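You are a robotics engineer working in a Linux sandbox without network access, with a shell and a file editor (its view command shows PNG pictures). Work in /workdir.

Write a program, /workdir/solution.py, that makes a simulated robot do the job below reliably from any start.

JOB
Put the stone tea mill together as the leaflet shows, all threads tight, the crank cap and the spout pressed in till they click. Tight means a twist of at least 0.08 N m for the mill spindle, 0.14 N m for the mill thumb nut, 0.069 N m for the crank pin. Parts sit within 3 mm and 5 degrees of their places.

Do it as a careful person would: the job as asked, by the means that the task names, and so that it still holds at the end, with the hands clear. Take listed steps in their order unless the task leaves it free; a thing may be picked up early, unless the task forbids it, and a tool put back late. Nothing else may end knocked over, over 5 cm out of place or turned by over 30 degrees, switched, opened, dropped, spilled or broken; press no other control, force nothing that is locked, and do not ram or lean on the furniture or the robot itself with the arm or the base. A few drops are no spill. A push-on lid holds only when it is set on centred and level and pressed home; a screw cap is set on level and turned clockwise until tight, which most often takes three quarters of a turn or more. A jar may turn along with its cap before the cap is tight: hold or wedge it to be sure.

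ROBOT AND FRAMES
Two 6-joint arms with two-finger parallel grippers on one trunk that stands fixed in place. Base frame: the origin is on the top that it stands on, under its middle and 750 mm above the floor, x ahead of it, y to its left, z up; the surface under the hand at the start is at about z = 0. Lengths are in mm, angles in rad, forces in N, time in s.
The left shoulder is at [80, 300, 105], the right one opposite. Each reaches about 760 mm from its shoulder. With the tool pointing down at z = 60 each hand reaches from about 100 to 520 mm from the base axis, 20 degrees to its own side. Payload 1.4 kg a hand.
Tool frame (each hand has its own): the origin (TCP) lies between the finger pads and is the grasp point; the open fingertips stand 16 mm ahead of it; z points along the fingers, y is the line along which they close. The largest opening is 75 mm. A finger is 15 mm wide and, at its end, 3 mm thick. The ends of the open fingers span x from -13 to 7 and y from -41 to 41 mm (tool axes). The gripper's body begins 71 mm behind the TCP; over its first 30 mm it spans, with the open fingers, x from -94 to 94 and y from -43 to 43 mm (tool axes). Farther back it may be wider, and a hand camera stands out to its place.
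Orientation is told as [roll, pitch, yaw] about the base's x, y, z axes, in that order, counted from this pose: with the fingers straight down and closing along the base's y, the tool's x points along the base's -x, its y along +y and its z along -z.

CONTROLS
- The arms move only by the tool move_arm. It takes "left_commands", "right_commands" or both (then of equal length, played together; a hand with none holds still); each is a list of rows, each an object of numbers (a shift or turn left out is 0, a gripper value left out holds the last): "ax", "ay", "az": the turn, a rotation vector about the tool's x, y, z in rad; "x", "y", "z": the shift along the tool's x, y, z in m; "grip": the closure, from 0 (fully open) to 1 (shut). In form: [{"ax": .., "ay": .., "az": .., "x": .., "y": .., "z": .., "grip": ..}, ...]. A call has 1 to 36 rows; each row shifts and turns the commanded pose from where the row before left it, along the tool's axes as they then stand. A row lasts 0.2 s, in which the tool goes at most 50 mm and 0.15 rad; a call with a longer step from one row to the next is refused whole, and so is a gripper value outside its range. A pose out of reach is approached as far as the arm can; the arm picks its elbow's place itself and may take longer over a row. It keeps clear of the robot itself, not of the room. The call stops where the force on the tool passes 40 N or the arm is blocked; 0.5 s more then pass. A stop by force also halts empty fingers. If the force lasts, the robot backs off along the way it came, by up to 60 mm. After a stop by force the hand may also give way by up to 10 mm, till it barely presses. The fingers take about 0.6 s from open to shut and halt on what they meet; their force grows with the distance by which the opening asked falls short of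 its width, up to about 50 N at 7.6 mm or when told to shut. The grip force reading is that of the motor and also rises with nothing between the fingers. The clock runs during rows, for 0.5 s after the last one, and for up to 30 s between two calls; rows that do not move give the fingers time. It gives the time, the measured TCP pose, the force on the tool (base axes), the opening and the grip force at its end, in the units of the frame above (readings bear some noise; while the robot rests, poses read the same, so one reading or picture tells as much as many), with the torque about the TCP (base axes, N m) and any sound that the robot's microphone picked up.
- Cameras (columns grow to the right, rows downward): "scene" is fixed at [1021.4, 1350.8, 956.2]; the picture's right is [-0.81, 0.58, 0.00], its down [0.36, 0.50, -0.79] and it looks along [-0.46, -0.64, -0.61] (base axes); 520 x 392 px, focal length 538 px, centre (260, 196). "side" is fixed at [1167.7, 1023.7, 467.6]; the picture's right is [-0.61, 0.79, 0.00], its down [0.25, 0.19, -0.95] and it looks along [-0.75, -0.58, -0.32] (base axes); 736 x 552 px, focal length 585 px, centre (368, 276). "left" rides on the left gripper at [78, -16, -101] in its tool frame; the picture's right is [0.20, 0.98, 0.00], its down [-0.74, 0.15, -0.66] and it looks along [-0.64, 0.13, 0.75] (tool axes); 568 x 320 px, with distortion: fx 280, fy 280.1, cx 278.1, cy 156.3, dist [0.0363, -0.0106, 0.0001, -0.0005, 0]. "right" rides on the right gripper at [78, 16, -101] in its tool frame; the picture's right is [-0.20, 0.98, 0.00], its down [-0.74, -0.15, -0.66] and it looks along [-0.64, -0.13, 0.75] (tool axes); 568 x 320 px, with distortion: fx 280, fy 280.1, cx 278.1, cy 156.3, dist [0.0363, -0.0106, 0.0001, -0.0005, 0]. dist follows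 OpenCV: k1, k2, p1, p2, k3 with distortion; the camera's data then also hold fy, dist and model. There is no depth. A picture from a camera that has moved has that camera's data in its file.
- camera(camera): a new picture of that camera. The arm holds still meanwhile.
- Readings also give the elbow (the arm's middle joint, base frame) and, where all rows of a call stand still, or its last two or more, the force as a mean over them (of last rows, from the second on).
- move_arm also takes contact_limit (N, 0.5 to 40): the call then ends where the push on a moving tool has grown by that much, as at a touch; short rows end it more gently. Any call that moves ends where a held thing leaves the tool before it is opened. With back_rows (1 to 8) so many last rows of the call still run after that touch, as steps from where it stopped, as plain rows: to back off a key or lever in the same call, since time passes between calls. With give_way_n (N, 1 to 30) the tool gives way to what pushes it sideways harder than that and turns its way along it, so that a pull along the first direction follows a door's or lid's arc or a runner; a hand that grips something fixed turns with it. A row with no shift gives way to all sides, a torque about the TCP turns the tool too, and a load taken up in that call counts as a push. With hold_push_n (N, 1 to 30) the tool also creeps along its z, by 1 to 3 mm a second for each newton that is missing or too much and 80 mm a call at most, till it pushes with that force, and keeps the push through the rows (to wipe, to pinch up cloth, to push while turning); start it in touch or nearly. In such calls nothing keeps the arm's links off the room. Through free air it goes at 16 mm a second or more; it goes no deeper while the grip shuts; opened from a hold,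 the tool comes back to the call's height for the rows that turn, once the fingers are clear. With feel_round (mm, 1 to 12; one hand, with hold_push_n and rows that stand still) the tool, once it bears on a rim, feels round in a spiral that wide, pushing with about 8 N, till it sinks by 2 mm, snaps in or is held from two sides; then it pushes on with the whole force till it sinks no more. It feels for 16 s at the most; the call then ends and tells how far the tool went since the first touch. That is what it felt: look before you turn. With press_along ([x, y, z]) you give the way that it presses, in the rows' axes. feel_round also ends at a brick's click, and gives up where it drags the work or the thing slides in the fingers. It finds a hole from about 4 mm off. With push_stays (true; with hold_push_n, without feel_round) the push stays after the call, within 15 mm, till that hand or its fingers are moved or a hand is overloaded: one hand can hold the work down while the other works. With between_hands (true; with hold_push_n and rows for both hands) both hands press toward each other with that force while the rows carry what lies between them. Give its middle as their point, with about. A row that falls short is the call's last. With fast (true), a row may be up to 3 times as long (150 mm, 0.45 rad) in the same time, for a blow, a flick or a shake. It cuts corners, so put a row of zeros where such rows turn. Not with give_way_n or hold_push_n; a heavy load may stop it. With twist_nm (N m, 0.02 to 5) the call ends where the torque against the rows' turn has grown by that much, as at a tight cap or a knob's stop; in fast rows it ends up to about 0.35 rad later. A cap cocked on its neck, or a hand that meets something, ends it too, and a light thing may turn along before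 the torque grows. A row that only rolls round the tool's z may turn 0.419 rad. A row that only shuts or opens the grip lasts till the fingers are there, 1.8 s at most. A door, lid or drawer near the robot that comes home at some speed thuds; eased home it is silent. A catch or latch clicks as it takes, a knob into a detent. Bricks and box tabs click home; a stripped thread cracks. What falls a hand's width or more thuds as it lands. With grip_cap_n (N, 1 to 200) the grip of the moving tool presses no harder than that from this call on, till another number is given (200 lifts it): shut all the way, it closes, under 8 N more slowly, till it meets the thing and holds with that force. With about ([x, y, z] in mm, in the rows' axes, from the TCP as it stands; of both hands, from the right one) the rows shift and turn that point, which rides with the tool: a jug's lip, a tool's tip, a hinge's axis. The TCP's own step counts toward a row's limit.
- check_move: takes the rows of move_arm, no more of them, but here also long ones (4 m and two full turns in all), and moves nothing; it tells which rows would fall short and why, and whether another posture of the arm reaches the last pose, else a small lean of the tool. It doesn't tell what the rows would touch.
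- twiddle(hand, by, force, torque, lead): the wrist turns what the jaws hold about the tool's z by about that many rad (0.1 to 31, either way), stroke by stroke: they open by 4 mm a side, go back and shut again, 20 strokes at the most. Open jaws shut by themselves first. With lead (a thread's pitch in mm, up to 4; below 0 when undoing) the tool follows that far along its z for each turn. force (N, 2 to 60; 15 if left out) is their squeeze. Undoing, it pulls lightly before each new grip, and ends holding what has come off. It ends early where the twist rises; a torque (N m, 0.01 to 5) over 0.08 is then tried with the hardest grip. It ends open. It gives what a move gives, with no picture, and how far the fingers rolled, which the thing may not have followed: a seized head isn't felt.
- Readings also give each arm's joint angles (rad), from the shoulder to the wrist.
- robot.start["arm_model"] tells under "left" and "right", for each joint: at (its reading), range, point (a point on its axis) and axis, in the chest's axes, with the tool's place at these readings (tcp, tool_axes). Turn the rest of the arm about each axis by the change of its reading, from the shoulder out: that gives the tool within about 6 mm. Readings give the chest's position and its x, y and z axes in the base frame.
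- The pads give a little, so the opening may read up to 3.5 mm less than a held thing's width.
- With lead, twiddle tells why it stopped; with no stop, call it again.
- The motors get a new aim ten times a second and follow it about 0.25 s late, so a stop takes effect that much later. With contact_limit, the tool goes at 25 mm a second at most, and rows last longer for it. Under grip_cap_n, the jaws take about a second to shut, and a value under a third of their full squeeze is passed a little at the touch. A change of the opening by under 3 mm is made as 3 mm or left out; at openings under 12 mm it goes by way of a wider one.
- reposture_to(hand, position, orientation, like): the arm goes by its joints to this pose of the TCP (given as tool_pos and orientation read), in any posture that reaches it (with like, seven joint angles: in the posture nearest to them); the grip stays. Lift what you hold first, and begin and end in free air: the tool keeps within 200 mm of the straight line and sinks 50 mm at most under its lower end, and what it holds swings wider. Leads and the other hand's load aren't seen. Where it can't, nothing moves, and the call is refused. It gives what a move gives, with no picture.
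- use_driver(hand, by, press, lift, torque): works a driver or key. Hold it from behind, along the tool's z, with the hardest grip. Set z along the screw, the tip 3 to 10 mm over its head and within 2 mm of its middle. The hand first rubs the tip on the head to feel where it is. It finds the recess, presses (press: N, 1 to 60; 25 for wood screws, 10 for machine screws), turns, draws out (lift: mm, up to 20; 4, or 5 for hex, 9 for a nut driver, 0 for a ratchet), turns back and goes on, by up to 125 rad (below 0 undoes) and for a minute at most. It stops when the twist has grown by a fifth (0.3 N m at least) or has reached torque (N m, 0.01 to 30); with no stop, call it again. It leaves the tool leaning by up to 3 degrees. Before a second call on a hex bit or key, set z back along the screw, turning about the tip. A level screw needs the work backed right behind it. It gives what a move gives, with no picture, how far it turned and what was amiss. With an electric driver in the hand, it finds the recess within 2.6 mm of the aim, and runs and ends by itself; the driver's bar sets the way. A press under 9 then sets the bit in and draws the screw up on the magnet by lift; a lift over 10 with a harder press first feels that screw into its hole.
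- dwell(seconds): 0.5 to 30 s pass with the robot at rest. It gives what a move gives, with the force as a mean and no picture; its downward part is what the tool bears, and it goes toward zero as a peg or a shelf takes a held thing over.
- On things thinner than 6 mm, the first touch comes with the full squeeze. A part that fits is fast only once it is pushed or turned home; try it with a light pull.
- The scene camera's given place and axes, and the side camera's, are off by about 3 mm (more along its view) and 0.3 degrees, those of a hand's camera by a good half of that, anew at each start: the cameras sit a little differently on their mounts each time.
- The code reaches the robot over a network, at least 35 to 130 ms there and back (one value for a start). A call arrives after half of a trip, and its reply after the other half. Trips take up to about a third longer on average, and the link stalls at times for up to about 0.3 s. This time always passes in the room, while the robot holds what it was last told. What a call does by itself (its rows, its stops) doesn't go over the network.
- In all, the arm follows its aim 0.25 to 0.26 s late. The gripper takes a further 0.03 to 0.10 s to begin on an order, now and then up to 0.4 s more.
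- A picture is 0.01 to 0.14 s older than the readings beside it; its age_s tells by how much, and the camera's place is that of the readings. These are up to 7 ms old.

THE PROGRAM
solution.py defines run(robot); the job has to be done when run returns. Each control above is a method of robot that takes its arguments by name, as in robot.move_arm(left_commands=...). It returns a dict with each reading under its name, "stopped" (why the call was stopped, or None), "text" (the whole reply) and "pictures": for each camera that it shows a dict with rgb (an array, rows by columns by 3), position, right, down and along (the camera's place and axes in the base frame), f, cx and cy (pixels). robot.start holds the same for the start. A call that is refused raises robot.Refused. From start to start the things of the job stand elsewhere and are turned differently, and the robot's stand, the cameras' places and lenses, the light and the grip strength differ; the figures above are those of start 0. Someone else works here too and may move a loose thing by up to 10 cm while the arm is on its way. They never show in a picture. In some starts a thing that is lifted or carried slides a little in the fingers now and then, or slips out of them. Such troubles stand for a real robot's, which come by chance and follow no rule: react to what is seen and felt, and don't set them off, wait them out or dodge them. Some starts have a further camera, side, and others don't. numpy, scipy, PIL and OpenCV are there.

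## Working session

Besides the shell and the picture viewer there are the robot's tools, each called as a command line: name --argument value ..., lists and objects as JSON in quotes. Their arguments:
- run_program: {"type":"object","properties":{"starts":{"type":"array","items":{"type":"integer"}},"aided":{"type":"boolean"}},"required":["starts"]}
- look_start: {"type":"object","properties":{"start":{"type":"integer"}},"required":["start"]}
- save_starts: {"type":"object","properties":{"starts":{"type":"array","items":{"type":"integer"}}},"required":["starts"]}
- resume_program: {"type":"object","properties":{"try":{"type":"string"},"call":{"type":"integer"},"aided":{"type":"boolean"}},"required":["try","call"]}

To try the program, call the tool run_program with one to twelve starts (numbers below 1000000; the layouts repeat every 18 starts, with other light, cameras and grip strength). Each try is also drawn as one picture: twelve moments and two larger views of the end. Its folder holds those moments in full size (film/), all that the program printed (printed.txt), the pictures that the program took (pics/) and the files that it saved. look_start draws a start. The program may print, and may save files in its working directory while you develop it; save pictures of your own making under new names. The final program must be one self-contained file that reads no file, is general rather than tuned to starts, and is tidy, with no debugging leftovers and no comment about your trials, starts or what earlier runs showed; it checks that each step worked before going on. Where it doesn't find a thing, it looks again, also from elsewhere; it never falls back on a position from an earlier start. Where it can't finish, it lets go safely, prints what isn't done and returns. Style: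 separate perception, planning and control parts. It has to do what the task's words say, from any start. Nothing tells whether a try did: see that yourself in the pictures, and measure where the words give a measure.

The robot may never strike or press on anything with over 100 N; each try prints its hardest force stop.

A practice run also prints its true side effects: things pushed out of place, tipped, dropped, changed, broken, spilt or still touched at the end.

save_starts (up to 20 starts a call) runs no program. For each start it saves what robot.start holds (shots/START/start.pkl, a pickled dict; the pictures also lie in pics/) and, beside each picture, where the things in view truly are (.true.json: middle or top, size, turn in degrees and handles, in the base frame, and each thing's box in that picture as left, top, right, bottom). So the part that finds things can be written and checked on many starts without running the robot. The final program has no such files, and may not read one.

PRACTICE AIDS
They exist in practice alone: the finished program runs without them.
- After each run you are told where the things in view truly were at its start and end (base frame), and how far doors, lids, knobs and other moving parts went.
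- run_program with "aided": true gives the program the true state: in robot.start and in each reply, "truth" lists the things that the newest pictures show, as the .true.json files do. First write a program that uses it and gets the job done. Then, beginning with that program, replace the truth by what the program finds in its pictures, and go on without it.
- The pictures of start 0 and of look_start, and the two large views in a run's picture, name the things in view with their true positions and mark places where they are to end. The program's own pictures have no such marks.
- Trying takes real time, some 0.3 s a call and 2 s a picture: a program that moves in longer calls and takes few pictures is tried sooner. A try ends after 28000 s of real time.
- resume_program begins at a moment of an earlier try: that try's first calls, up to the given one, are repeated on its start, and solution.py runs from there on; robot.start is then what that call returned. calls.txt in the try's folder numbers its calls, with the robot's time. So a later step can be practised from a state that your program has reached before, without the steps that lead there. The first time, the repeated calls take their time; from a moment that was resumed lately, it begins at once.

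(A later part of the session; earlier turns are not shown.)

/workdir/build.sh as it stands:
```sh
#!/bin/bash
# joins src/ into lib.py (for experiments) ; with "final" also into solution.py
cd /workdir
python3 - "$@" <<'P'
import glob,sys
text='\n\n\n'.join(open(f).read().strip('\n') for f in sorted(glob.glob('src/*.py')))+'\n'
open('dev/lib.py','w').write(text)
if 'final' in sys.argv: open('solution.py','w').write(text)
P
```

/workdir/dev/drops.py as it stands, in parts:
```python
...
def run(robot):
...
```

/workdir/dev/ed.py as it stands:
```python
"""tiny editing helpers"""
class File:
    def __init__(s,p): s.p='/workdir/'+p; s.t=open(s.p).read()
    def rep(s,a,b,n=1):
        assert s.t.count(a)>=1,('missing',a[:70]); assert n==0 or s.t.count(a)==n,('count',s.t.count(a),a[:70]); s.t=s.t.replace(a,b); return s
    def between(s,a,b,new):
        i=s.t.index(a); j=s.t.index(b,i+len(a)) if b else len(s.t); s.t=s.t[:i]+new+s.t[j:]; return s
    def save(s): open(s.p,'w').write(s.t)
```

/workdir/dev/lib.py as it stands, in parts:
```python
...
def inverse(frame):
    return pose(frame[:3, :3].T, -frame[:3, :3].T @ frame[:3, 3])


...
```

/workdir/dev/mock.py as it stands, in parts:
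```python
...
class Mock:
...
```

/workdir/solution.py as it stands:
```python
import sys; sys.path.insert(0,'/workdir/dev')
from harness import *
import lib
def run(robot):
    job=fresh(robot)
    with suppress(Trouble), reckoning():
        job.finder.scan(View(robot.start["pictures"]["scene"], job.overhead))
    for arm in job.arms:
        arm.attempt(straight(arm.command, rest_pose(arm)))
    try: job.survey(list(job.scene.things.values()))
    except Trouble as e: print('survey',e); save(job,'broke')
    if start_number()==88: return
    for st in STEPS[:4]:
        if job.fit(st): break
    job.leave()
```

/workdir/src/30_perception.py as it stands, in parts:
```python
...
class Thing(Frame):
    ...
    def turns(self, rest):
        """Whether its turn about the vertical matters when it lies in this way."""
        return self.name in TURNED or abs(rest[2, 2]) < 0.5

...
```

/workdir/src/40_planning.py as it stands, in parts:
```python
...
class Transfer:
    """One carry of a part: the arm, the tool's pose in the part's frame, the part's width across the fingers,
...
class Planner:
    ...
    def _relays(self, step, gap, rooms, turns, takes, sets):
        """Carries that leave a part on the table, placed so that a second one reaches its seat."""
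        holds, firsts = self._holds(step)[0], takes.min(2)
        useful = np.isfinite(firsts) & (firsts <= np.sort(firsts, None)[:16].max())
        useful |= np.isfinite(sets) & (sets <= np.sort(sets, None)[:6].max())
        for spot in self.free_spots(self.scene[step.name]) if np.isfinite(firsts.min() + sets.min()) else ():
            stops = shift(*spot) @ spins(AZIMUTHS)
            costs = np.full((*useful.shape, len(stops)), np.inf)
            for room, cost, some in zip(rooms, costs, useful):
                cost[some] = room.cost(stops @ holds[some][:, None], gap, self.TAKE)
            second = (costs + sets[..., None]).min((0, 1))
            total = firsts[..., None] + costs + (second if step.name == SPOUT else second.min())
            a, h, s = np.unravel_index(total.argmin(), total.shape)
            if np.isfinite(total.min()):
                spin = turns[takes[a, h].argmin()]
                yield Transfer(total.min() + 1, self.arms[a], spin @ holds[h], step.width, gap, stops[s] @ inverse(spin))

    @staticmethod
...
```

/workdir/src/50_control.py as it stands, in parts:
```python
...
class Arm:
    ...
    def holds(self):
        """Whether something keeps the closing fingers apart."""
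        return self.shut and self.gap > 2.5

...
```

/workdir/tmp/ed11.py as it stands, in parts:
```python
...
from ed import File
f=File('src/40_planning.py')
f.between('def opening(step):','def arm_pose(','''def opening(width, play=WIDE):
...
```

```bash
cd /workdir && python3 - <<'P'
import sys; sys.path.insert(0,'dev')
from ed import File
f=File('src/40_planning.py')
f.rep("""                spin = turns[takes[a, h].argmin()]
                yield Transfer(total.min() + 1, self.arms[a], spin @ holds[h], step.width, gap, stops[s] @ inverse(spin))
""","""                arm, spin = self.arms[a], turns[takes[a, h].argmin()]
                yield Transfer(total.min() + 1, arm, spin @ holds[h], step.width, gap, stops[s] @ inverse(spin))
""")
f.save()
P
./build.sh; awk 'length>120 {print FILENAME": "FNR}' src/*.py; sed -n 268,292p src/40_planning.py; cat dev/mock.py | head -120
```

```text
            return np.array([hold(step.tip, lean) for lean in LEANS]), (LEANS - 20 * DEG) ** 2
        ways = list(itertools.product((-15, 0, 17, 22, 27), (0, np.pi), np.arange(-35, 36, 5) * DEG))
        return (np.array([upright(along, yaw=yaw) @ hold(step.tip, lean) for along, yaw, lean in ways]),
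                np.array([0.04 * abs(along - 17) + lean ** 2 for along, _, lean in ways]))

    @staticmethod
    def _turns(step):
        """The turns about its own axis with which a part may be taken, and their demerits. The spout may be
        taken tipped sideways, with the hand raised so that the lower finger stays clear."""
        if step.name != SPOUT:
            return spins(AZIMUTHS), 0 * AZIMUTHS
        tips = np.arange(-15, 16, 5) * DEG
        return (np.array([shift(z=25 * abs(np.sin(tip)) + 9 * np.cos(tip)) @ nudge([0, 0, 0, tip, 0, 0])
                          @ shift(z=-9) for tip in tips]), 100 * tips ** 2)

    @staticmethod
    def _landings(step):
        return spins([0] if step.name == SPOUT else AZIMUTHS)

    def _landing_costs(self, room, step, holds):
        offsets = ((0, 0), (step.clear / 3, 0), (step.clear, 0), (0, 25))
        return room.cost(self.seat(step) @ self._landings(step) @ holds[:, None], opening(step.width, NARROW), offsets,
                         step.snug)

    def landing(self, step, arm):
"""crude offline stand-in for the robot: perfect following, rendered models, rule-based contacts"""
from dv import *
BY={s.name:s for s in STEPS}
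object.__setattr__(BY['runner stone'],'weight',0.)
class Mock:
    class Refused(Exception): pass
    def __init__(s,k,seed_=0,events=None):
        s.rng=np.random.default_rng(seed_); s.st=pickle.load(open(f'/workdir/shots/{k}/start.pkl','rb')); s.t=0.; s.n=0; s.events=events or (lambda m:None)
        s.sc=Scene(); TR=shot_truth(k); TR.setdefault('other paper cup',dict(name='paper cup',centre=[210,690,73],yaw=0)); seed(s.sc,TR); s.P={t.name:t.pose for t in s.sc.known if t.name!='crank'}
        s.on={n:'peg board' for n in PEGS}; s.left={}; s.done=set(); s.heard=''
        s.start=s.st; s.A={d:Arm(s,d,s.sc) for d in('left','right')}; s.rays={}
        for a in s.A.values():
            e=s.sc.estimate; e.mean[a.tool.joints]=s.rng.normal(0,1,12)*np.r_[[.02]*6,[.01]*3,0,0,0]; e.mean[a.tool.stand]=s.rng.normal(0,1,6)*spread(3,3,.004,.004)
            a.g=75.; a.held=None; a.tz=0; a.cmd=a.command; a.mnt=a.mount@nudge(s.rng.normal(0,1,6)*spread(1,1,.003,.003))
        s.start=dict(s.st); s.start['pictures']={n:s.picture(n) for n in s.st['pictures']}
    def bodies(s): return [(SHAPES[n],P) for n,P in s.P.items()]+[(SHAPES['crank'],s.P['runner stone'])]
    def pose(s,n): return s.P['runner stone' if n=='crank' else n]
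    def picture(s,name):
        p=dict(s.st['pictures'][name]); B=s.bodies()
        if name not in s.rays:
            v=View(p,None); s.rays[name]=v.rays(np.mgrid[:v.size[1],:v.size[0]][::-1].reshape(2,-1).T)
        if name in s.A:
            a=s.A[name]; C=a.pose@a.mnt; R=a.tool.reading@a.mount; B=B+[(finger_shape(a.g),a.pose)]
            p.update(position=R[:3,3],right=R[:3,0],down=R[:3,1],along=R[:3,2])
        else: C=picture_pose(p)
        col=cast(B,C[:3,3],s.rays[name]@C[:3,:3].T)[1].reshape(p['rgb'].shape)
        p['rgb']=(cv2.GaussianBlur(col,(0,0),.6)+s.rng.normal(0,2,col.shape)).clip(0,255).astype(np.uint8); return p
    def reply(s,stopped=None,**k):
        r=dict(t=s.t,stopped=stopped,text=s.heard,**k); s.heard=''
        for d,a in s.A.items():
            T=a.tool.reading
            r.update({f'{d}_tool_pos':T[:3,3].copy(),f'{d}_orientation':Rotation.from_matrix(T[:3,:3]@DOWN).as_euler('xyz'),f'{d}_finger_gap':a.g,f'{d}_ft_torque':[0,0,a.tz],f'{d}_ft_force':[0,0,0],f'{d}_gripper_force':0})
        return r
    def camera(s,camera): s.n+=1; s.t+=.1; return s.reply(pictures={camera:s.picture(camera)})
    def check_move(s,**k): s.n+=1; return s.reply()
    def move(s,n,T):
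        D=T@inverse(s.P[n]); s.P[n]=T
        for m,h in s.on.items():
            if h==n or h=='crank' and n=='runner stone': s.move(m,D@s.P[m])
    def seat(s,n): st=BY[n]; return s.pose(st.host)@shift(*st.seat)
    def floor(s,n,T):
        """height at which part n stops at this place, and its support"""
        if n in BY:
            st=BY[n]; S=s.seat(n); d=np.linalg.norm((T-S)[:2,3]); was=s.P[n][2,3]-S[2,3]
            if d<2.0+2*(n==SPOUT) or d<8 and 0<=was+1<st.mouth: return S[2,3]+(s.left.get(n,st.rest)),st.host
            if d<st.width/2+3 and was>0: return S[2,3]+st.mouth,None
        if n in PEGS and np.linalg.norm((T-s.P['peg board']@shift(*PEGS[n]))[:2,3])<4: return 10,'peg board'
        return 0,None
    def drop(s,a):
        n,a.held=a.held,None; z,h=s.floor(n,s.P[n]); xy=s.P[n][:2,3]; yaw=yaw_of(s.P[n])
        if h and h!='peg board':
            xy=s.seat(n)[:2,3]
            if n==SPOUT: yaw=yaw_of(s.seat(n))
        if h: s.on[n]=h
        elif z>0: xy=xy+s.rng.normal(0,1,2)*30+(150,0); z=0
        s.move(n,upright(*xy,z,yaw))
    def move_arm(s,**k):
        s.n+=1; d='left' if 'left_commands' in k else 'right'; a=s.A[d]; rows=k[d+'_commands']; s.t+=.6; s.events(s)
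        assert 1<=len(rows)<=36
        for r in rows:
            v=np.array([r.get(c,0) for c in('x','y','z','ax','ay','az')])*np.r_[[1000]*3,1,1,1]; f=3 if k.get('fast') else 1
            assert np.linalg.norm(v[:3])<=50*f and np.linalg.norm(v[3:])<=.15*f,('step too long',v)
            a.cmd=a.cmd@nudge(v); s.t+=.2; q,m=a.kinematics.solve(a.cmd)
            if min(m,a.kinematics.margin(q))<-.3: s.heard='out of reach'; a.cmd=a.tool.reading; return s.reply()
            a.tool.read(a.cmd); T=a.pose; a.tz=.04
            if a.held:
                n=a.held; N=T@a.rel; st=BY.get(n); z,h=s.floor(n,N)
                if st and st.finish=='screw' and h==st.host and N[2,3]<z+3 and a.seated:
                    s.left[n]=s.left.get(n,st.rest)+wrap(yaw_of(N)-yaw_of(s.P[n]))/2/np.pi*3; N=upright(*s.seat(n)[:2,3],s.seat(n)[2,3]+max(s.left[n],0),yaw_of(N)); s.move(n,N); a.rel=inverse(T)@N
                    if s.left[n]<=0:
                        s.left[n]=0; a.tz=.25; s.done.add(n)
                        if 'twist_nm' in k: a.cmd=a.tool.reading; return s.reply('the torque grew')
                elif st and st.snug and (getattr(a,'jam',None) is not None and N[2,3]<a.jamz or h==st.host and N[2,3]<z):
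                    if getattr(a,'jam',None) is None: a.jam=shift(z=z-N[2,3])@a.cmd; a.jamz=z
                    a.tool.read(a.jam); s.move(n,a.pose@a.rel)
                    if a.jamz-N[2,3]>25 and n not in s.done: s.done.add(n); s.left[n]=0; s.heard='heard: snap'
                else:
                    a.jam=None
                    if N[2,3]<z: up=shift(z=z-N[2,3]); a.tool.read(up@a.cmd); N=up@N
                    s.move(n,N)
            elif a.g<5:
                tip=carry(T,TIP); l=carry(inverse(s.P['mill base']),tip)
                if l[2]<17 and 100<l[0]<165 and 60<abs(l[1])<86: s.move('mill base',s.P['mill base']@shift(-60)@upright(yaw=-np.sign(l[1])*(86-abs(l[1]))/210)@shift(60))
                for n,top,r_ in(('crank cap',16,10),(SPOUT,12,40)):
                    P=s.P[n]; near=np.linalg.norm((P[:3,3]-tip)[:2])<r_ or getattr(a,'poking',None)==n
                    if near and tip[2]<P[2,3]+top:
                        if getattr(a,'poking',None)!=n: a.poking=n; a.poke=a.cmd
                        a.tool.read(a.poke)
                        if P[2,3]+top-tip[2]>20 and n not in s.done and s.on.get(n)==BY[n].host: s.done.add(n); s.left[n]=0; s.move(n,shift(z=-2)@P); s.heard='heard: click'
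                    elif getattr(a,'poking',None)==n: a.poking=None
            if 'grip' in r:
                g=75*(1-r['grip'])
                if a.held and g>a.g: s.drop(a)
                if not a.held:
                    a.g,g0=g,a.g
                    for n,P in s.P.items():
                        if n in BY and g<BY[n].width<g0+2:
                            l=carry(inverse(P),carry(T,PAD)); st=BY[n]
                            if (abs(l[1])<8 and abs(l[0])<(33 if n==SPOUT else 8)) and abs(l[2]-st.tip-11)<10:
                                a.held=n; a.g=st.width-1; a.seated=s.on.pop(n,None)==st.host
                                y=T[:3,1]; a.rel=inverse(T)@shift(*(y*((carry(T,PAD)-P[:3,3])@y)*(1,1,0)*(not a.seated)))@P
        return s.reply()
    def verdict(s):
        out=[]
        for st in STEPS:
            D=inverse(s.seat(st.name))@s.P[st.name]
            if np.linalg.norm(D[:3,3])>3 or st.finish in('screw','press') and st.name not in s.done: out.append(st.name)
        return out,round(wrap(yaw_of(s.P['runner stone'])-yaw_of(s.P['mill base']))/DEG,1),round(s.t)
```

```bash
cd /workdir && cat > tmp/m2.py <<'P'
import sys; sys.path.insert(0,'/workdir/dev')
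from harness import *
from mock import Mock
import drops
k=int(sys.argv[1]); d=f'/workdir/tmp/mock_start{k}'; os.system(f'rm -rf {d}'); os.makedirs(d); os.chdir(d); G['dump']=False
m=Mock(k); t0=time.time()
drops.run(m); print(time.time()-t0)
P
(OMP_NUM_THREADS=1 timeout 400 python3 tmp/m2.py 1 2>&1 | tail -40) & (OMP_NUM_THREADS=1 timeout 400 python3 tmp/m2.py 4 2>&1 | tail -40); wait
```

```text
(no output)
```

```bash
cd /workdir && grep -E "=====|DROPPED|FAILED|END|TROUBLE" tmp/mock_start1/log.txt | head -40; tail -3 tmp/mock_start1/log.txt; echo; grep -E "=====|DROPPED|FAILED|END|TROUBLE" tmp/mock_start4/log.txt | head -40;  tail -3 tmp/mock_start4/log.txt
```

```text
===== grip
DROPPED crank grip row 4 call 63
TROUBLE crank grip | dropped | call 63 in inner.bring
TROUBLE crank grip | the crank grip isn't to be found | call 92 in inner
TROUBLE crank grip | the crank grip isn't to be found | call 171 in inner
FAILED grip the crank grip isn't to be found
END grip call 172 None est (321,54,22) tilt 0 trust 0
===== pin
DROPPED crank pin row 4 call 212
TROUBLE crank pin | dropped | call 212 in inner.bring
TROUBLE crank pin | the fingers missed the crank pin | call 229 in inner.bring.pick
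TROUBLE crank pin | no arm can bring the crank pin to its place | call 245 in inner.bring.transfer
TROUBLE crank pin | no arm can bring the crank pin to its place | call 251 in inner.bring.transfer
TROUBLE crank pin | no arm can bring the crank pin to its place | call 254 in inner.bring.transfer
TROUBLE crank pin | no arm can bring the crank pin to its place | call 257 in inner.bring.transfer
TROUBLE crank pin | the crank pin isn't where it was | call 273 in inner.bring.pick.reach_for.look
FAILED pin the crank pin isn't where it was
END pin call 274 None est (296,104,43) tilt 0 trust 0
===== sleeve
DROPPED brass sleeve row 6 call 295
TROUBLE brass sleeve | dropped | call 295 in inner.bring
TROUBLE brass sleeve | the brass sleeve isn't to be found | call 343 in inner
TROUBLE brass sleeve | the brass sleeve isn't where it was | call 392 in inner.bring.pick.reach_for.look
TROUBLE brass sleeve | the brass sleeve isn't where it was | call 399 in inner.bring.pick.reach_for.look
FAILED sleeve the brass sleeve isn't where it was
END sleeve call 400 None est (188,-118,11) tilt 90 trust 1
===== spout
TROUBLE bamboo spout | the bamboo spout isn't to be found | call 442 in inner
 451  561.5 l park.travel          n16 p(333,399,330) lag(0.0,0.0,0.0) F(0,0,0) Tz0.04 g75.0/0  
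 453  564.7 r look_out.travel      n13 p(355,-190,328) lag(0.0,-0.0,0.0) F(0,0,0) Tz0.04 g75.0/0  
 454        scan base!0.97(318,-32) board?0.96(253,146) sleeve!0.62(185,-118) stone!0.96(228,-290) grip- hopper?0.67(507,-213) lid?0.74(442,-339) bowl!0.95(77,123) sieve?0.81(171,263) spout- cup?1.06(206,454) leaflet?1.07(666,-126) cup?1.02(213,691) cpu4.3

===== nut
DROPPED mill thumb nut row 6 call 106
TROUBLE mill thumb nut | dropped | call 106 in inner.bring
TROUBLE mill thumb nut | the mill thumb nut isn't where it was | call 157 in inner.bring.pick.reach_for.look
TROUBLE mill thumb nut | the mill thumb nut isn't to be found | call 214 in inner
TROUBLE mill thumb nut | the mill thumb nut isn't where it was | call 309 in inner.bring.pick.reach_for.look
FAILED nut the mill thumb nut isn't where it was
END nut call 310 None est (457,521,13) tilt 90 trust 1
===== cap
DROPPED crank cap row 7 call 332
TROUBLE crank cap | dropped | call 332 in inner.bring
TROUBLE crank cap | the crank cap isn't to be found | call 383 in inner
 391  511.5 l look_out.travel      n20 p(239,547,465) lag(0.0,0.0,-0.0) F(0,0,0) Tz0.04 g75.0/0  
 392        scan base!0.96(280,536) board!1.02(347,369) stone?1.01(376,829) nut?0.66(454,520) cap- hopper?0.68(139,788) lid?0.77(150,906) bowl?0.92(450,238) sieve?0.81(338,254) spout?0.68(447,541) cup?1.10(400,48) leaflet?1.12(-93,641) cup?1.10(391,-191) cpu4.2
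 394  513.8 l look_out.travel      n8  p(354,385,436) lag(0.0,0.0,-0.0) F(0,0,0) Tz0.04 g75.0/0  
```

```bash
cd /workdir && rm -rf tmp/mock_start* && cp dev/drops.py solution.py && df -h . | tail -1
```

```text
/dev/vda        252G  9.9G   72G  13% /
```

run_program --starts '[0,1,2,3,4,5,7,8,9,11,12,13]' --aided true

```text
start 0: the program ran to its end; ended at 1393 s after 564 calls; force stops 0; side effects: none; picture: runs/029_start0/film.png
truly, at the start (base frame, mm): mill base middle [278.0, 500.0, 55.0], turned 89.0 degrees; brass sleeve middle [271.0, 318.0, 30.0], turned 93.0 degrees; runner stone middle [468.0, 688.0, 23.0], turned -112.0 degrees; crank grip middle [339.0, 321.0, 32.0], turned 93.0 degrees; copper hopper middle [117.0, 558.0, 25.0], turned 119.0 degrees; hopper lid middle [203.0, 826.0, 17.0], turned 74.0 degrees; powder bowl middle [517.0, 156.0, 17.0], turned 88.0 degrees; powder sieve middle [415.0, 155.0, 9.0], turned 69.0 degrees; mill spindle middle [275.0, 250.0, 40.0], turned 93.0 degrees; mill thumb nut middle [410.0, 256.0, 18.0], turned 93.0 degrees; crank pin middle [343.0, 253.0, 43.0], turned 93.0 degrees; crank cap middle [407.0, 324.0, 18.0], turned 93.0 degrees; bamboo spout middle [462.0, 421.0, 9.0], turned 103.0 degrees; paper cup middle [388.0, -293.0, 73.0], turned 101.0 degrees; peg board middle [341.0, 287.0, 10.0], turned 93.0 degrees; paper cup middle [397.0, -53.0, 73.0], turned 102.0 degrees
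truly, at the end (base frame, mm): mill base middle [278.0, 500.0, 55.0], turned 89.0 degrees; brass sleeve middle [271.0, 318.0, 30.0], turned 93.0 degrees; runner stone middle [468.0, 688.0, 23.0], turned -112.0 degrees; crank grip middle [339.0, 321.0, 32.0], turned 93.0 degrees; copper hopper middle [117.0, 558.0, 25.0], turned 119.0 degrees; hopper lid middle [203.0, 826.0, 17.0], turned 74.0 degrees; powder bowl middle [517.0, 156.0, 17.0], turned 88.0 degrees; powder sieve middle [415.0, 155.0, 9.0], turned 69.0 degrees; mill spindle middle [275.0, 250.0, 40.0], turned 93.0 degrees; mill thumb nut middle [404.0, 314.0, 18.0], turned 101.0 degrees; crank pin middle [343.0, 253.0, 43.0], turned 93.0 degrees; crank cap middle [417.0, 366.0, 12.0], turned 93.0 degrees; bamboo spout middle [462.0, 421.0, 9.0], turned 103.0 degrees; paper cup middle [388.0, -293.0, 73.0], turned 101.0 degrees; peg board middle [341.0, 287.0, 10.0], turned 93.0 degrees; paper cup middle [397.0, -53.0, 73.0], turned 102.0 degrees
SURVEY t 150.0
DROPPED mill thumb nut row 6 call 81
TROUBLE mill thumb nut | dropped | call 81 in inner.bring
TROUBLE mill thumb nut | the mill thumb nut isn't where it was | call 138 in inner.bring.pick.reach_for.look
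TROUBLE mill thumb nut | the mill thumb nut isn't to be found | call 210 in inner
TROUBLE mill thumb nut | the mill thumb nut isn't where it was | call 309 in inner.bring.pick.reach_for.look
FAILED nut the mill thumb nut isn't where it was
END nut call 310 ([404.0, 314.0, 18.0], 101.0) est (412,372,8) tilt 0 trust 1
TROUBLE crank cap | the crank cap isn't where it was | call 322 in inner.bring.pick.reach_for.look
TROUBLE crank cap | the crank cap isn't where it was | call 413 in inner.bring.pick.reach_for.look
TROUBLE crank cap | the crank cap isn't to be found | call 481 in inner
TROUBLE crank cap | the crank cap isn't to be found | call 561 in inner
FAILED cap the crank cap isn't to be found
END cap call 562 ([417.0, 366.0, 12.0], 93.0) est (186,477,8) tilt 0 trust 0

start 1: the program ran to its end; ended at 1197 s after 529 calls; force stops 0; side effects: none; picture: runs/029_start1/film.png
truly, at the start (base frame, mm): mill base middle [315.0, -73.0, 55.0], turned -93.0 degrees; brass sleeve middle [320.0, 112.0, 30.0], turned -89.0 degrees; runner stone middle [229.0, -313.0, 23.0], turned 96.0 degrees; crank grip middle [252.0, 111.0, 32.0], turned -89.0 degrees; copper hopper middle [506.0, -213.0, 25.0], turned -112.0 degrees; hopper lid middle [441.0, -339.0, 17.0], turned -107.0 degrees; powder bowl middle [75.0, 122.0, 17.0], turned -107.0 degrees; powder sieve middle [169.0, 262.0, 9.0], turned -106.0 degrees; mill spindle middle [319.0, 180.0, 40.0], turned -89.0 degrees; mill thumb nut middle [183.0, 177.0, 18.0], turned -89.0 degrees; crank pin middle [251.0, 179.0, 43.0], turned -89.0 degrees; crank cap middle [184.0, 109.0, 18.0], turned -89.0 degrees; bamboo spout middle [178.0, -129.0, 9.0], turned -115.0 degrees; peg board middle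 [251.0, 145.0, 10.0], turned -89.0 degrees; paper cup middle [203.0, 453.0, 73.0], turned -78.0 degrees; leaflet middle [665.0, -126.0, 133.0], turned -89.0 degrees
truly, at the end (base frame, mm): mill base middle [315.0, -73.0, 55.0], turned -93.0 degrees; brass sleeve middle [315.0, 64.0, 8.0], turned -119.0 degrees; runner stone middle [229.0, -313.0, 23.0], turned 96.0 degrees; crank grip middle [156.0, -7.0, 22.0], turned -56.0 degrees; copper hopper middle [506.0, -213.0, 25.0], turned -112.0 degrees; hopper lid middle [441.0, -339.0, 17.0], turned -107.0 degrees; powder bowl middle [75.0, 122.0, 17.0], turned -107.0 degrees; powder sieve middle [169.0, 262.0, 9.0], turned -106.0 degrees; mill spindle middle [155.0, -79.0, 30.0], turned -79.0 degrees; mill thumb nut middle [185.0, 179.0, 18.0], turned -90.0 degrees; crank pin middle [435.0, 168.0, 33.0], turned -14.0 degrees; crank cap middle [185.0, 111.0, 18.0], turned -90.0 degrees; bamboo spout middle [328.0, -324.0, 3.0], turned -90.0 degrees; paper cup middle [203.0, 453.0, 73.0], turned -78.0 degrees; paper cup middle [212.0, 692.0, 73.0], turned -80.0 degrees; peg board middle [253.0, 145.0, 10.0], turned -90.0 degrees
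SURVEY t 62.6
DROPPED crank grip row 4 call 41
TROUBLE crank grip | dropped | call 41 in inner.bring
END grip call 65 ([156.0, -7.0, 22.0], -56.0) est (156,-2,22) tilt 0 trust 2
DROPPED crank pin row 4 call 80
TROUBLE crank pin | dropped | call 80 in inner.bring
TROUBLE crank pin | the crank pin isn't where it was | call 99 in inner.bring.pick.reach_for.look
END pin call 150 ([435.0, 168.0, 33.0], -14.0) est (437,169,33) tilt 0 trust 2
DROPPED brass sleeve row 6 call 167
TROUBLE brass sleeve | dropped | call 167 in inner.bring
TROUBLE brass sleeve | the brass sleeve isn't to be found | call 212 in inner
TROUBLE brass sleeve | the brass sleeve isn't where it was | call 280 in inner.bring.pick.reach_for.look
TROUBLE brass sleeve | the brass sleeve isn't to be found | call 331 in inner
FAILED sleeve the brass sleeve isn't to be found
END sleeve call 332 ([315.0, 64.0, 8.0], -119.0) est (316,74,11) tilt 90 trust 0
TROUBLE bamboo spout | the bamboo spout lies otherwise than planned | call 365 in inner.bring.pick.reach_for
TROUBLE bamboo spout | the bamboo spout isn't where it was | call 387 in inner.bring.pick.reach_for.look
TROUBLE bamboo spout | the bamboo spout lies otherwise than planned | call 400 in inner.bring.pick.reach_for
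   in recover: the right arm is at the end of its reach
TROUBLE bamboo spout | the bamboo spout isn't where it was | call 405 in inner.bring.pick.reach_for.look
TROUBLE bamboo spout | the bamboo spout isn't to be found | call 462 in inner
FAILED spout the bamboo spout isn't to be found
END spout call 463 ([328.0, -324.0, 3.0], -90.0) est (342,-397,9) tilt 180 trust 0
DROPPED mill spindle row 7 call 495
TROUBLE mill spindle | dropped | call 495 in inner.bring
END spindle call 527 ([155.0, -79.0, 30.0], -79.0) est (156,-75,30) tilt 0 trust 2

start 2: the program ran to its end; ended at 953 s after 549 calls; force stops 0; side effects: none; picture: runs/029_start2/film.png
truly, at the start (base frame, mm): mill base middle [257.0, -131.0, 55.0], turned -89.0 degrees; brass sleeve middle [262.0, 50.0, 30.0], turned -93.0 degrees; runner stone middle [170.0, -370.0, 23.0], turned 89.0 degrees; crank grip middle [194.0, 54.0, 32.0], turned -93.0 degrees; copper hopper middle [357.0, -342.0, 25.0], turned -74.0 degrees; hopper lid middle [352.0, -463.0, 17.0], turned -58.0 degrees; powder bowl middle [21.0, 138.0, 17.0], turned -127.0 degrees; powder sieve middle [182.0, 249.0, 9.0], turned -115.0 degrees; mill spindle middle [266.0, 118.0, 40.0], turned -93.0 degrees; mill thumb nut middle [130.0, 125.0, 18.0], turned -93.0 degrees; crank pin middle [198.0, 122.0, 43.0], turned -93.0 degrees; crank cap middle [127.0, 57.0, 18.0], turned -93.0 degrees; bamboo spout middle [58.0, -122.0, 9.0], turned -112.0 degrees; paper cup middle [153.0, 403.0, 73.0], turned -78.0 degrees; leaflet middle [578.0, -85.0, 133.0], turned -90.0 degrees; peg board middle [196.0, 88.0, 10.0], turned -93.0 degrees
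truly, at the end (base frame, mm): mill base middle [257.0, -131.0, 55.0], turned -89.0 degrees; brass sleeve middle [283.0, -325.0, 10.0], turned -118.0 degrees; runner stone middle [170.0, -370.0, 23.0], turned 89.0 degrees; crank grip middle [275.0, 207.0, 10.0], turned -81.0 degrees; copper hopper middle [368.0, -320.0, 25.0], turned -73.0 degrees; hopper lid middle [369.0, -423.0, 17.0], turned -27.0 degrees; powder bowl middle [21.0, 138.0, 17.0], turned -127.0 degrees; powder sieve middle [182.0, 249.0, 9.0], turned -115.0 degrees; mill spindle middle [268.0, 254.0, -23.0], turned 178.0 degrees; mill thumb nut middle [227.0, -423.0, 8.0], turned 134.0 degrees; crank pin middle [259.0, -428.0, 7.0], turned 119.0 degrees; crank cap middle [299.0, -390.0, 8.0], turned -106.0 degrees; bamboo spout middle [58.0, -122.0, 9.0], turned -112.0 degrees; paper cup middle [153.0, 403.0, 73.0], turned -78.0 degrees; paper cup middle [162.0, 642.0, 73.0], turned -80.0 degrees
 in inner.bring.put_aside
TROUBLE crank pin | there is no room to put the crank pin down | call 315 in inner.bring.put_aside
FAILED pin there is no room to put the crank pin down
END pin call 317 ([222.0, 77.0, 167.0], -99.0) est (218,76,168) tilt 0 trust 2
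TROUBLE crank pin | there is no room to put the crank pin down | call 317 in leave.put_aside
TROUBLE crank pin | there is no room to put the crank pin down | call 319 in leave.put_aside
TROUBLE crank pin | there is no room to put the crank pin down | call 321 in leave.put_aside
TROUBLE crank pin | there is no room to put the crank pin down | call 323 in leave.put_aside
TROUBLE crank pin | there is no room to put the crank pin down | call 325 in leave.put_aside
DROPPED brass sleeve row 4 call 342
TROUBLE brass sleeve | dropped | call 342 in inner.bring
END sleeve call 365 ([283.0, -325.0, 10.0], -118.0) est (265,-321,20) tilt 0 trust 2
TROUBLE crank pin | there is no room to put the crank pin down | call 365 in leave.put_aside
TROUBLE bamboo spout | no arm can bring the bamboo spout to its place | call 378 in inner.bring.transfer
TROUBLE bamboo spout | no arm can bring the bamboo spout to its place | call 381 in inner.bring.transfer
TROUBLE bamboo spout | no arm can bring the bamboo spout to its place | call 384 in inner.bring.transfer
TROUBLE bamboo spout | no arm can bring the bamboo spout to its place | call 387 in inner.bring.transfer
TROUBLE bamboo spout | no arm can bring the bamboo spout to its place | call 390 in inner.bring.transfer
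TROUBLE bamboo spout | no arm can bring the bamboo spout to its place | call 393 in inner.bring.transfer
TROUBLE bamboo spout | no arm can bring the bamboo spout to its place | call 398 in inner.bring.transfer
FAILED spout no arm can bring the bamboo spout to its place
END spout call 398 ([58.0, -122.0, 9.0], -112.0) est (54,-123,9) tilt 0 trust 1
DROPPED mill spindle row 1 call 419
TROUBLE mill spindle | dropped | call 419 in inner.bring
TROUBLE mill spindle | there is no room to put the mill spindle down | call 435 in inner.bring.put_aside
END spindle call 452 ([268.0, 254.0, -23.0], 178.0) est (262,292,30) tilt 0 trust 2
DROPPED copper hopper row 3 call 469
TROUBLE copper hopper | dropped | call 469 in inner.bring
END hopper call 509 ([368.0, -320.0, 25.0], -73.0) est (365,-320,25) tilt 0 trust 2
DROPPED hopper lid row 5 call 524
TROUBLE hopper lid | dropped | call 524 in inner.bring
END lid call 547 ([369.0, -423.0, 17.0], -27.0) est (366,-424,17) tilt 0 trust 2

start 3: the program ran to its end; ended at 1447 s after 633 calls; force stops 0; side effects: none; picture: runs/029_start3/film.png
truly, at the start (base frame, mm): mill base middle [279.0, 495.0, 55.0], turned 89.0 degrees; brass sleeve middle [275.0, 304.0, 30.0], turned 92.0 degrees; runner stone middle [425.0, 747.0, 23.0], turned -117.0 degrees; crank grip middle [343.0, 306.0, 32.0], turned 92.0 degrees; copper hopper middle [131.0, 655.0, 25.0], turned 101.0 degrees; hopper lid middle [167.0, 811.0, 17.0], turned 109.0 degrees; powder bowl middle [471.0, 155.0, 17.0], turned 85.0 degrees; powder sieve middle [318.0, 122.0, 9.0], turned 120.0 degrees; mill spindle middle [277.0, 236.0, 40.0], turned 92.0 degrees; mill thumb nut middle [413.0, 239.0, 18.0], turned 92.0 degrees; crank pin middle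 [345.0, 238.0, 43.0], turned 92.0 degrees; crank cap middle [411.0, 307.0, 18.0], turned 92.0 degrees; bamboo spout middle [430.0, 470.0, 9.0], turned 69.0 degrees; paper cup middle [391.0, -293.0, 73.0], turned 95.0 degrees; peg board middle [344.0, 272.0, 10.0], turned 92.0 degrees; paper cup middle [397.0, -53.0, 73.0], turned 102.0 degrees
truly, at the end (base frame, mm): mill base middle [279.0, 495.0, 55.0], turned 89.0 degrees; brass sleeve middle [404.0, 98.0, 20.0], turned 89.0 degrees; runner stone middle [425.0, 747.0, 23.0], turned -117.0 degrees; crank grip middle [227.0, 97.0, 22.0], turned 75.0 degrees; copper hopper middle [131.0, 655.0, 25.0], turned 101.0 degrees; hopper lid middle [167.0, 811.0, 17.0], turned 109.0 degrees; powder bowl middle [471.0, 155.0, 17.0], turned 85.0 degrees; powder sieve middle [318.0, 122.0, 9.0], turned 120.0 degrees; mill spindle middle [276.0, 236.0, 40.0], turned 92.0 degrees; mill thumb nut middle [412.0, 240.0, 18.0], turned 92.0 degrees; crank pin middle [159.0, 30.0, 33.0], turned -1.0 degrees; crank cap middle [403.0, 379.0, 8.0], turned 163.0 degrees; bamboo spout middle [301.0, 23.0, 11.0], turned 135.0 degrees; paper cup middle [391.0, -293.0, 73.0], turned 95.0 degrees; peg board middle [343.0, 272.0, 10.0], turned 92.0 degrees; paper cup middle [397.0, -53.0, 73.0], turned 102.0 degrees
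SURVEY t 140.6
DROPPED crank cap row 6 call 69
TROUBLE crank cap | dropped | call 69 in inner.bring
END cap call 118 ([403.0, 379.0, 8.0], 163.0) est (399,381,8) tilt 0 trust 2
DROPPED bamboo spout row 1 call 133
TROUBLE bamboo spout | dropped | call 133 in inner.bring
END spout call 157 ([158.0, 133.0, 9.0], -105.0) est (155,133,9) tilt 0 trust 2
DROPPED crank grip row 2 call 174
TROUBLE crank grip | dropped | call 174 in inner.bring
END grip call 198 ([227.0, 97.0, 22.0], 75.0) est (224,98,22) tilt 0 trust 2
DROPPED crank pin row 2 call 213
TROUBLE crank pin | dropped | call 213 in inner.bring
END pin call 236 ([159.0, 30.0, 33.0], -1.0) est (154,30,33) tilt 0 trust 2
DROPPED brass sleeve row 2 call 251
TROUBLE brass sleeve | dropped | call 251 in inner.bring
END sleeve call 274 ([404.0, 98.0, 20.0], 89.0) est (402,97,20) tilt 0 trust 2
DROPPED bamboo spout row 6 call 289
TROUBLE bamboo spout | dropped | call 289 in inner.bring
TROUBLE bamboo spout | the bamboo spout isn't where it was | call 377 in inner.bring.pick.reach_for.look
TROUBLE bamboo spout | the bamboo spout isn't where it was | call 442 in inner.bring.pick.reach_for.look
TROUBLE bamboo spout | the bamboo spout isn't where it was | call 507 in inner.bring.pick.reach_for.look
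TROUBLE bamboo spout | the bamboo spout isn't where it was | call 576 in inner.bring.pick.reach_for.look
TROUBLE bamboo spout | the bamboo spout isn't to be found | call 630 in inner
FAILED spout the bamboo spout isn't to be found
END spout call 631 ([301.0, 23.0, 11.0], 135.0) est (296,24,11) tilt 90 trust 0

start 4: the program ran to its end; ended at 1383 s after 557 calls; force stops 0; side effects: none; picture: runs/029_start4/film.png
truly, at the start (base frame, mm): mill base middle [278.0, 576.0, 55.0], turned 89.0 degrees; brass sleeve middle [277.0, 404.0, 30.0], turned 89.0 degrees; runner stone middle [379.0, 850.0, 23.0], turned -106.0 degrees; crank grip middle [345.0, 403.0, 32.0], turned 89.0 degrees; copper hopper middle [136.0, 787.0, 25.0], turned 53.0 degrees; hopper lid middle [147.0, 906.0, 17.0], turned 101.0 degrees; powder bowl middle [447.0, 238.0, 17.0], turned 116.0 degrees; powder sieve middle [335.0, 254.0, 9.0], turned 89.0 degrees; mill spindle middle [275.0, 336.0, 40.0], turned 89.0 degrees; mill thumb nut middle [411.0, 334.0, 18.0], turned 89.0 degrees; crank pin middle [343.0, 335.0, 43.0], turned 89.0 degrees; crank cap middle [413.0, 402.0, 18.0], turned 89.0 degrees; bamboo spout middle [444.0, 541.0, 9.0], turned 110.0 degrees; paper cup middle [388.0, -192.0, 73.0], turned 100.0 degrees; peg board middle [344.0, 369.0, 10.0], turned 89.0 degrees; paper cup middle [397.0, 47.0, 73.0], turned 102.0 degrees
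truly, at the end (base frame, mm): mill base middle [278.0, 576.0, 55.0], turned 89.0 degrees; brass sleeve middle [277.0, 404.0, 30.0], turned 89.0 degrees; runner stone middle [379.0, 850.0, 23.0], turned -106.0 degrees; crank grip middle [345.0, 403.0, 32.0], turned 89.0 degrees; copper hopper middle [136.0, 787.0, 25.0], turned 53.0 degrees; hopper lid middle [147.0, 906.0, 17.0], turned 101.0 degrees; powder bowl middle [447.0, 238.0, 17.0], turned 116.0 degrees; powder sieve middle [335.0, 254.0, 9.0], turned 89.0 degrees; mill spindle middle [275.0, 336.0, 40.0], turned 89.0 degrees; mill thumb nut middle [371.0, 444.0, 11.0], turned 71.0 degrees; crank pin middle [343.0, 335.0, 43.0], turned 89.0 degrees; crank cap middle [640.0, 566.0, 10.0], turned -21.0 degrees; bamboo spout middle [444.0, 541.0, 9.0], turned 110.0 degrees; peg board middle [344.0, 369.0, 10.0], turned 89.0 degrees; paper cup middle [388.0, -192.0, 73.0], turned 100.0 degrees; paper cup middle [397.0, 47.0, 73.0], turned 102.0 degrees
SURVEY t 100.8
DROPPED mill thumb nut row 6 call 48
TROUBLE mill thumb nut | dropped | call 48 in inner.bring
DROPPED mill thumb nut row 7 call 82
TROUBLE mill thumb nut | dropped | call 82 in inner.bring
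TROUBLE mill thumb nut | the mill thumb nut isn't where it was | call 99 in inner.bring.pick.reach_for.look
TROUBLE mill thumb nut | the mill thumb nut isn't where it was | call 109 in inner.bring.pick.reach_for.look
TROUBLE mill thumb nut | the mill thumb nut isn't where it was | call 177 in inner.bring.pick.reach_for.look
TROUBLE mill thumb nut | the mill thumb nut isn't where it was | call 250 in inner.bring.pick.reach_for.look
TROUBLE mill thumb nut | the mill thumb nut lies otherwise than planned | call 322 in inner.bring.pick.reach_for
FAILED nut the mill thumb nut lies otherwise than planned
END nut call 323 ([371.0, 444.0, 11.0], 71.0) est (375,449,13) tilt 90 trust 2
DROPPED crank cap row 7 call 340
TROUBLE crank cap | dropped | call 340 in inner.bring
TROUBLE crank cap | the crank cap isn't where it was | call 400 in inner.bring.pick.reach_for.look
TROUBLE crank cap | the crank cap isn't to be found | call 454 in inner
TROUBLE crank cap | the crank cap isn't where it was | call 553 in inner.bring.pick.reach_for.look
FAILED cap the crank cap isn't where it was
END cap call 555 ([640.0, 566.0, 10.0], -21.0) est (330,300,10) tilt 90 trust 1

start 5: the program ran to its end; ended at 1225 s after 564 calls; force stops 1, the hardest at 44 N; side effects: paper cup tipped; paper cup was pushed out of place; picture: runs/029_start5/film.png
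truly, at the start (base frame, mm): mill base middle [281.0, 568.0, 55.0], turned 94.0 degrees; brass sleeve middle [270.0, 389.0, 30.0], turned 90.0 degrees; runner stone middle [375.0, 833.0, 23.0], turned -112.0 degrees; crank grip middle [338.0, 389.0, 32.0], turned 90.0 degrees; copper hopper middle [102.0, 700.0, 25.0], turned 117.0 degrees; hopper lid middle [193.0, 828.0, 17.0], turned 102.0 degrees; powder bowl middle [402.0, 239.0, 17.0], turned 110.0 degrees; powder sieve middle [316.0, 202.0, 9.0], turned 82.0 degrees; mill spindle middle [270.0, 321.0, 40.0], turned 90.0 degrees; mill thumb nut middle [406.0, 321.0, 18.0], turned 90.0 degrees; crank pin middle [338.0, 321.0, 43.0], turned 90.0 degrees; crank cap middle [406.0, 389.0, 18.0], turned 90.0 degrees; bamboo spout middle [470.0, 546.0, 9.0], turned 76.0 degrees; paper cup middle [388.0, -192.0, 73.0], turned 100.0 degrees; peg board middle [338.0, 355.0, 10.0], turned 90.0 degrees; paper cup middle [397.0, 47.0, 73.0], turned 102.0 degrees
truly, at the end (base frame, mm): mill base middle [281.0, 568.0, 55.0], turned 94.0 degrees; brass sleeve middle [271.0, 388.0, 30.0], turned 90.0 degrees; runner stone middle [375.0, 833.0, 23.0], turned -112.0 degrees; crank grip middle [159.0, 135.0, 22.0], turned -55.0 degrees; copper hopper middle [102.0, 700.0, 25.0], turned 117.0 degrees; hopper lid middle [193.0, 828.0, 17.0], turned 102.0 degrees; powder bowl middle [402.0, 239.0, 17.0], turned 110.0 degrees; powder sieve middle [316.0, 202.0, 9.0], turned 82.0 degrees; mill spindle middle [271.0, 320.0, 40.0], turned 91.0 degrees; mill thumb nut middle [157.0, 521.0, 8.0], turned 79.0 degrees; crank pin middle [232.0, 68.0, 33.0], turned 39.0 degrees; crank cap middle [386.0, 467.0, 10.0], turned 176.0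 degrees; bamboo spout middle [231.0, 169.0, 9.0], turned -75.0 degrees; peg board middle [339.0, 354.0, 10.0], turned 90.0 degrees; paper cup middle [436.0, -114.0, 37.0], turned 111.0 degrees; paper cup middle [397.0, 47.0, 73.0], turned 102.0 degrees
SURVEY t 81.2
DROPPED mill thumb nut row 5 call 41
TROUBLE mill thumb nut | dropped | call 41 in inner.bring
END nut call 81 ([157.0, 521.0, 8.0], 79.0) est (154,520,8) tilt 0 trust 2
DROPPED crank cap row 6 call 98
TROUBLE crank cap | dropped | call 98 in inner.bring
TROUBLE crank cap | no arm can bring the crank cap to its place | call 149 in inner.bring.transfer
TROUBLE crank cap | the crank cap isn't where it was | call 207 in inner.bring.pick.reach_for.look
TROUBLE crank cap | the crank cap isn't where it was | call 264 in inner.bring.pick.reach_for.look
TROUBLE crank cap | no arm can bring the crank cap to its place | call 340 in inner.bring.transfer
TROUBLE crank cap | the crank cap isn't where it was | call 351 in inner.bring.pick.reach_for.look
TROUBLE crank cap | no arm can bring the crank cap to its place | call 356 in inner.bring.transfer
FAILED cap no arm can bring the crank cap to its place
END cap call 356 ([386.0, 467.0, 10.0], 176.0) est (372,462,10) tilt 90 trust 1
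DROPPED bamboo spout row 1 call 378
TROUBLE bamboo spout | dropped | call 378 in inner.bring
END spout call 404 ([231.0, 169.0, 9.0], -75.0) est (227,168,9) tilt 0 trust 2
DROPPED crank grip row 6 call 419
TROUBLE crank grip | dropped | call 419 in inner.bring
END grip call 442 ([159.0, 135.0, 22.0], -55.0) est (154,134,22) tilt 0 trust 2
DROPPED crank pin row 4 call 459
TROUBLE crank pin | dropped | call 459 in inner.bring
TROUBLE crank pin | the crank pin isn't where it was | call 467 in inner.bring.pick.reach_for.look
TROUBLE crank pin | the crank pin isn't where it was | call 476 in inner.bring.pick.reach_for.look
TROUBLE crank pin | the crank pin isn't where it was | call 487 in inner.bring.pick.reach_for.look
TROUBLE crank pin | the right arm stopped in row 7 (right hand): the force on the tool passed its limit at 44 N (the readings are  | call 532 in inner.bring.put_down.slide
END pin call 562 ([232.0, 68.0, 33.0], 39.0) est (226,67,33) tilt 0 trust 2

start 7: the program ran to its end; ended at 903 s after 526 calls; force stops 0; side effects: none; picture: runs/029_start7/film.png
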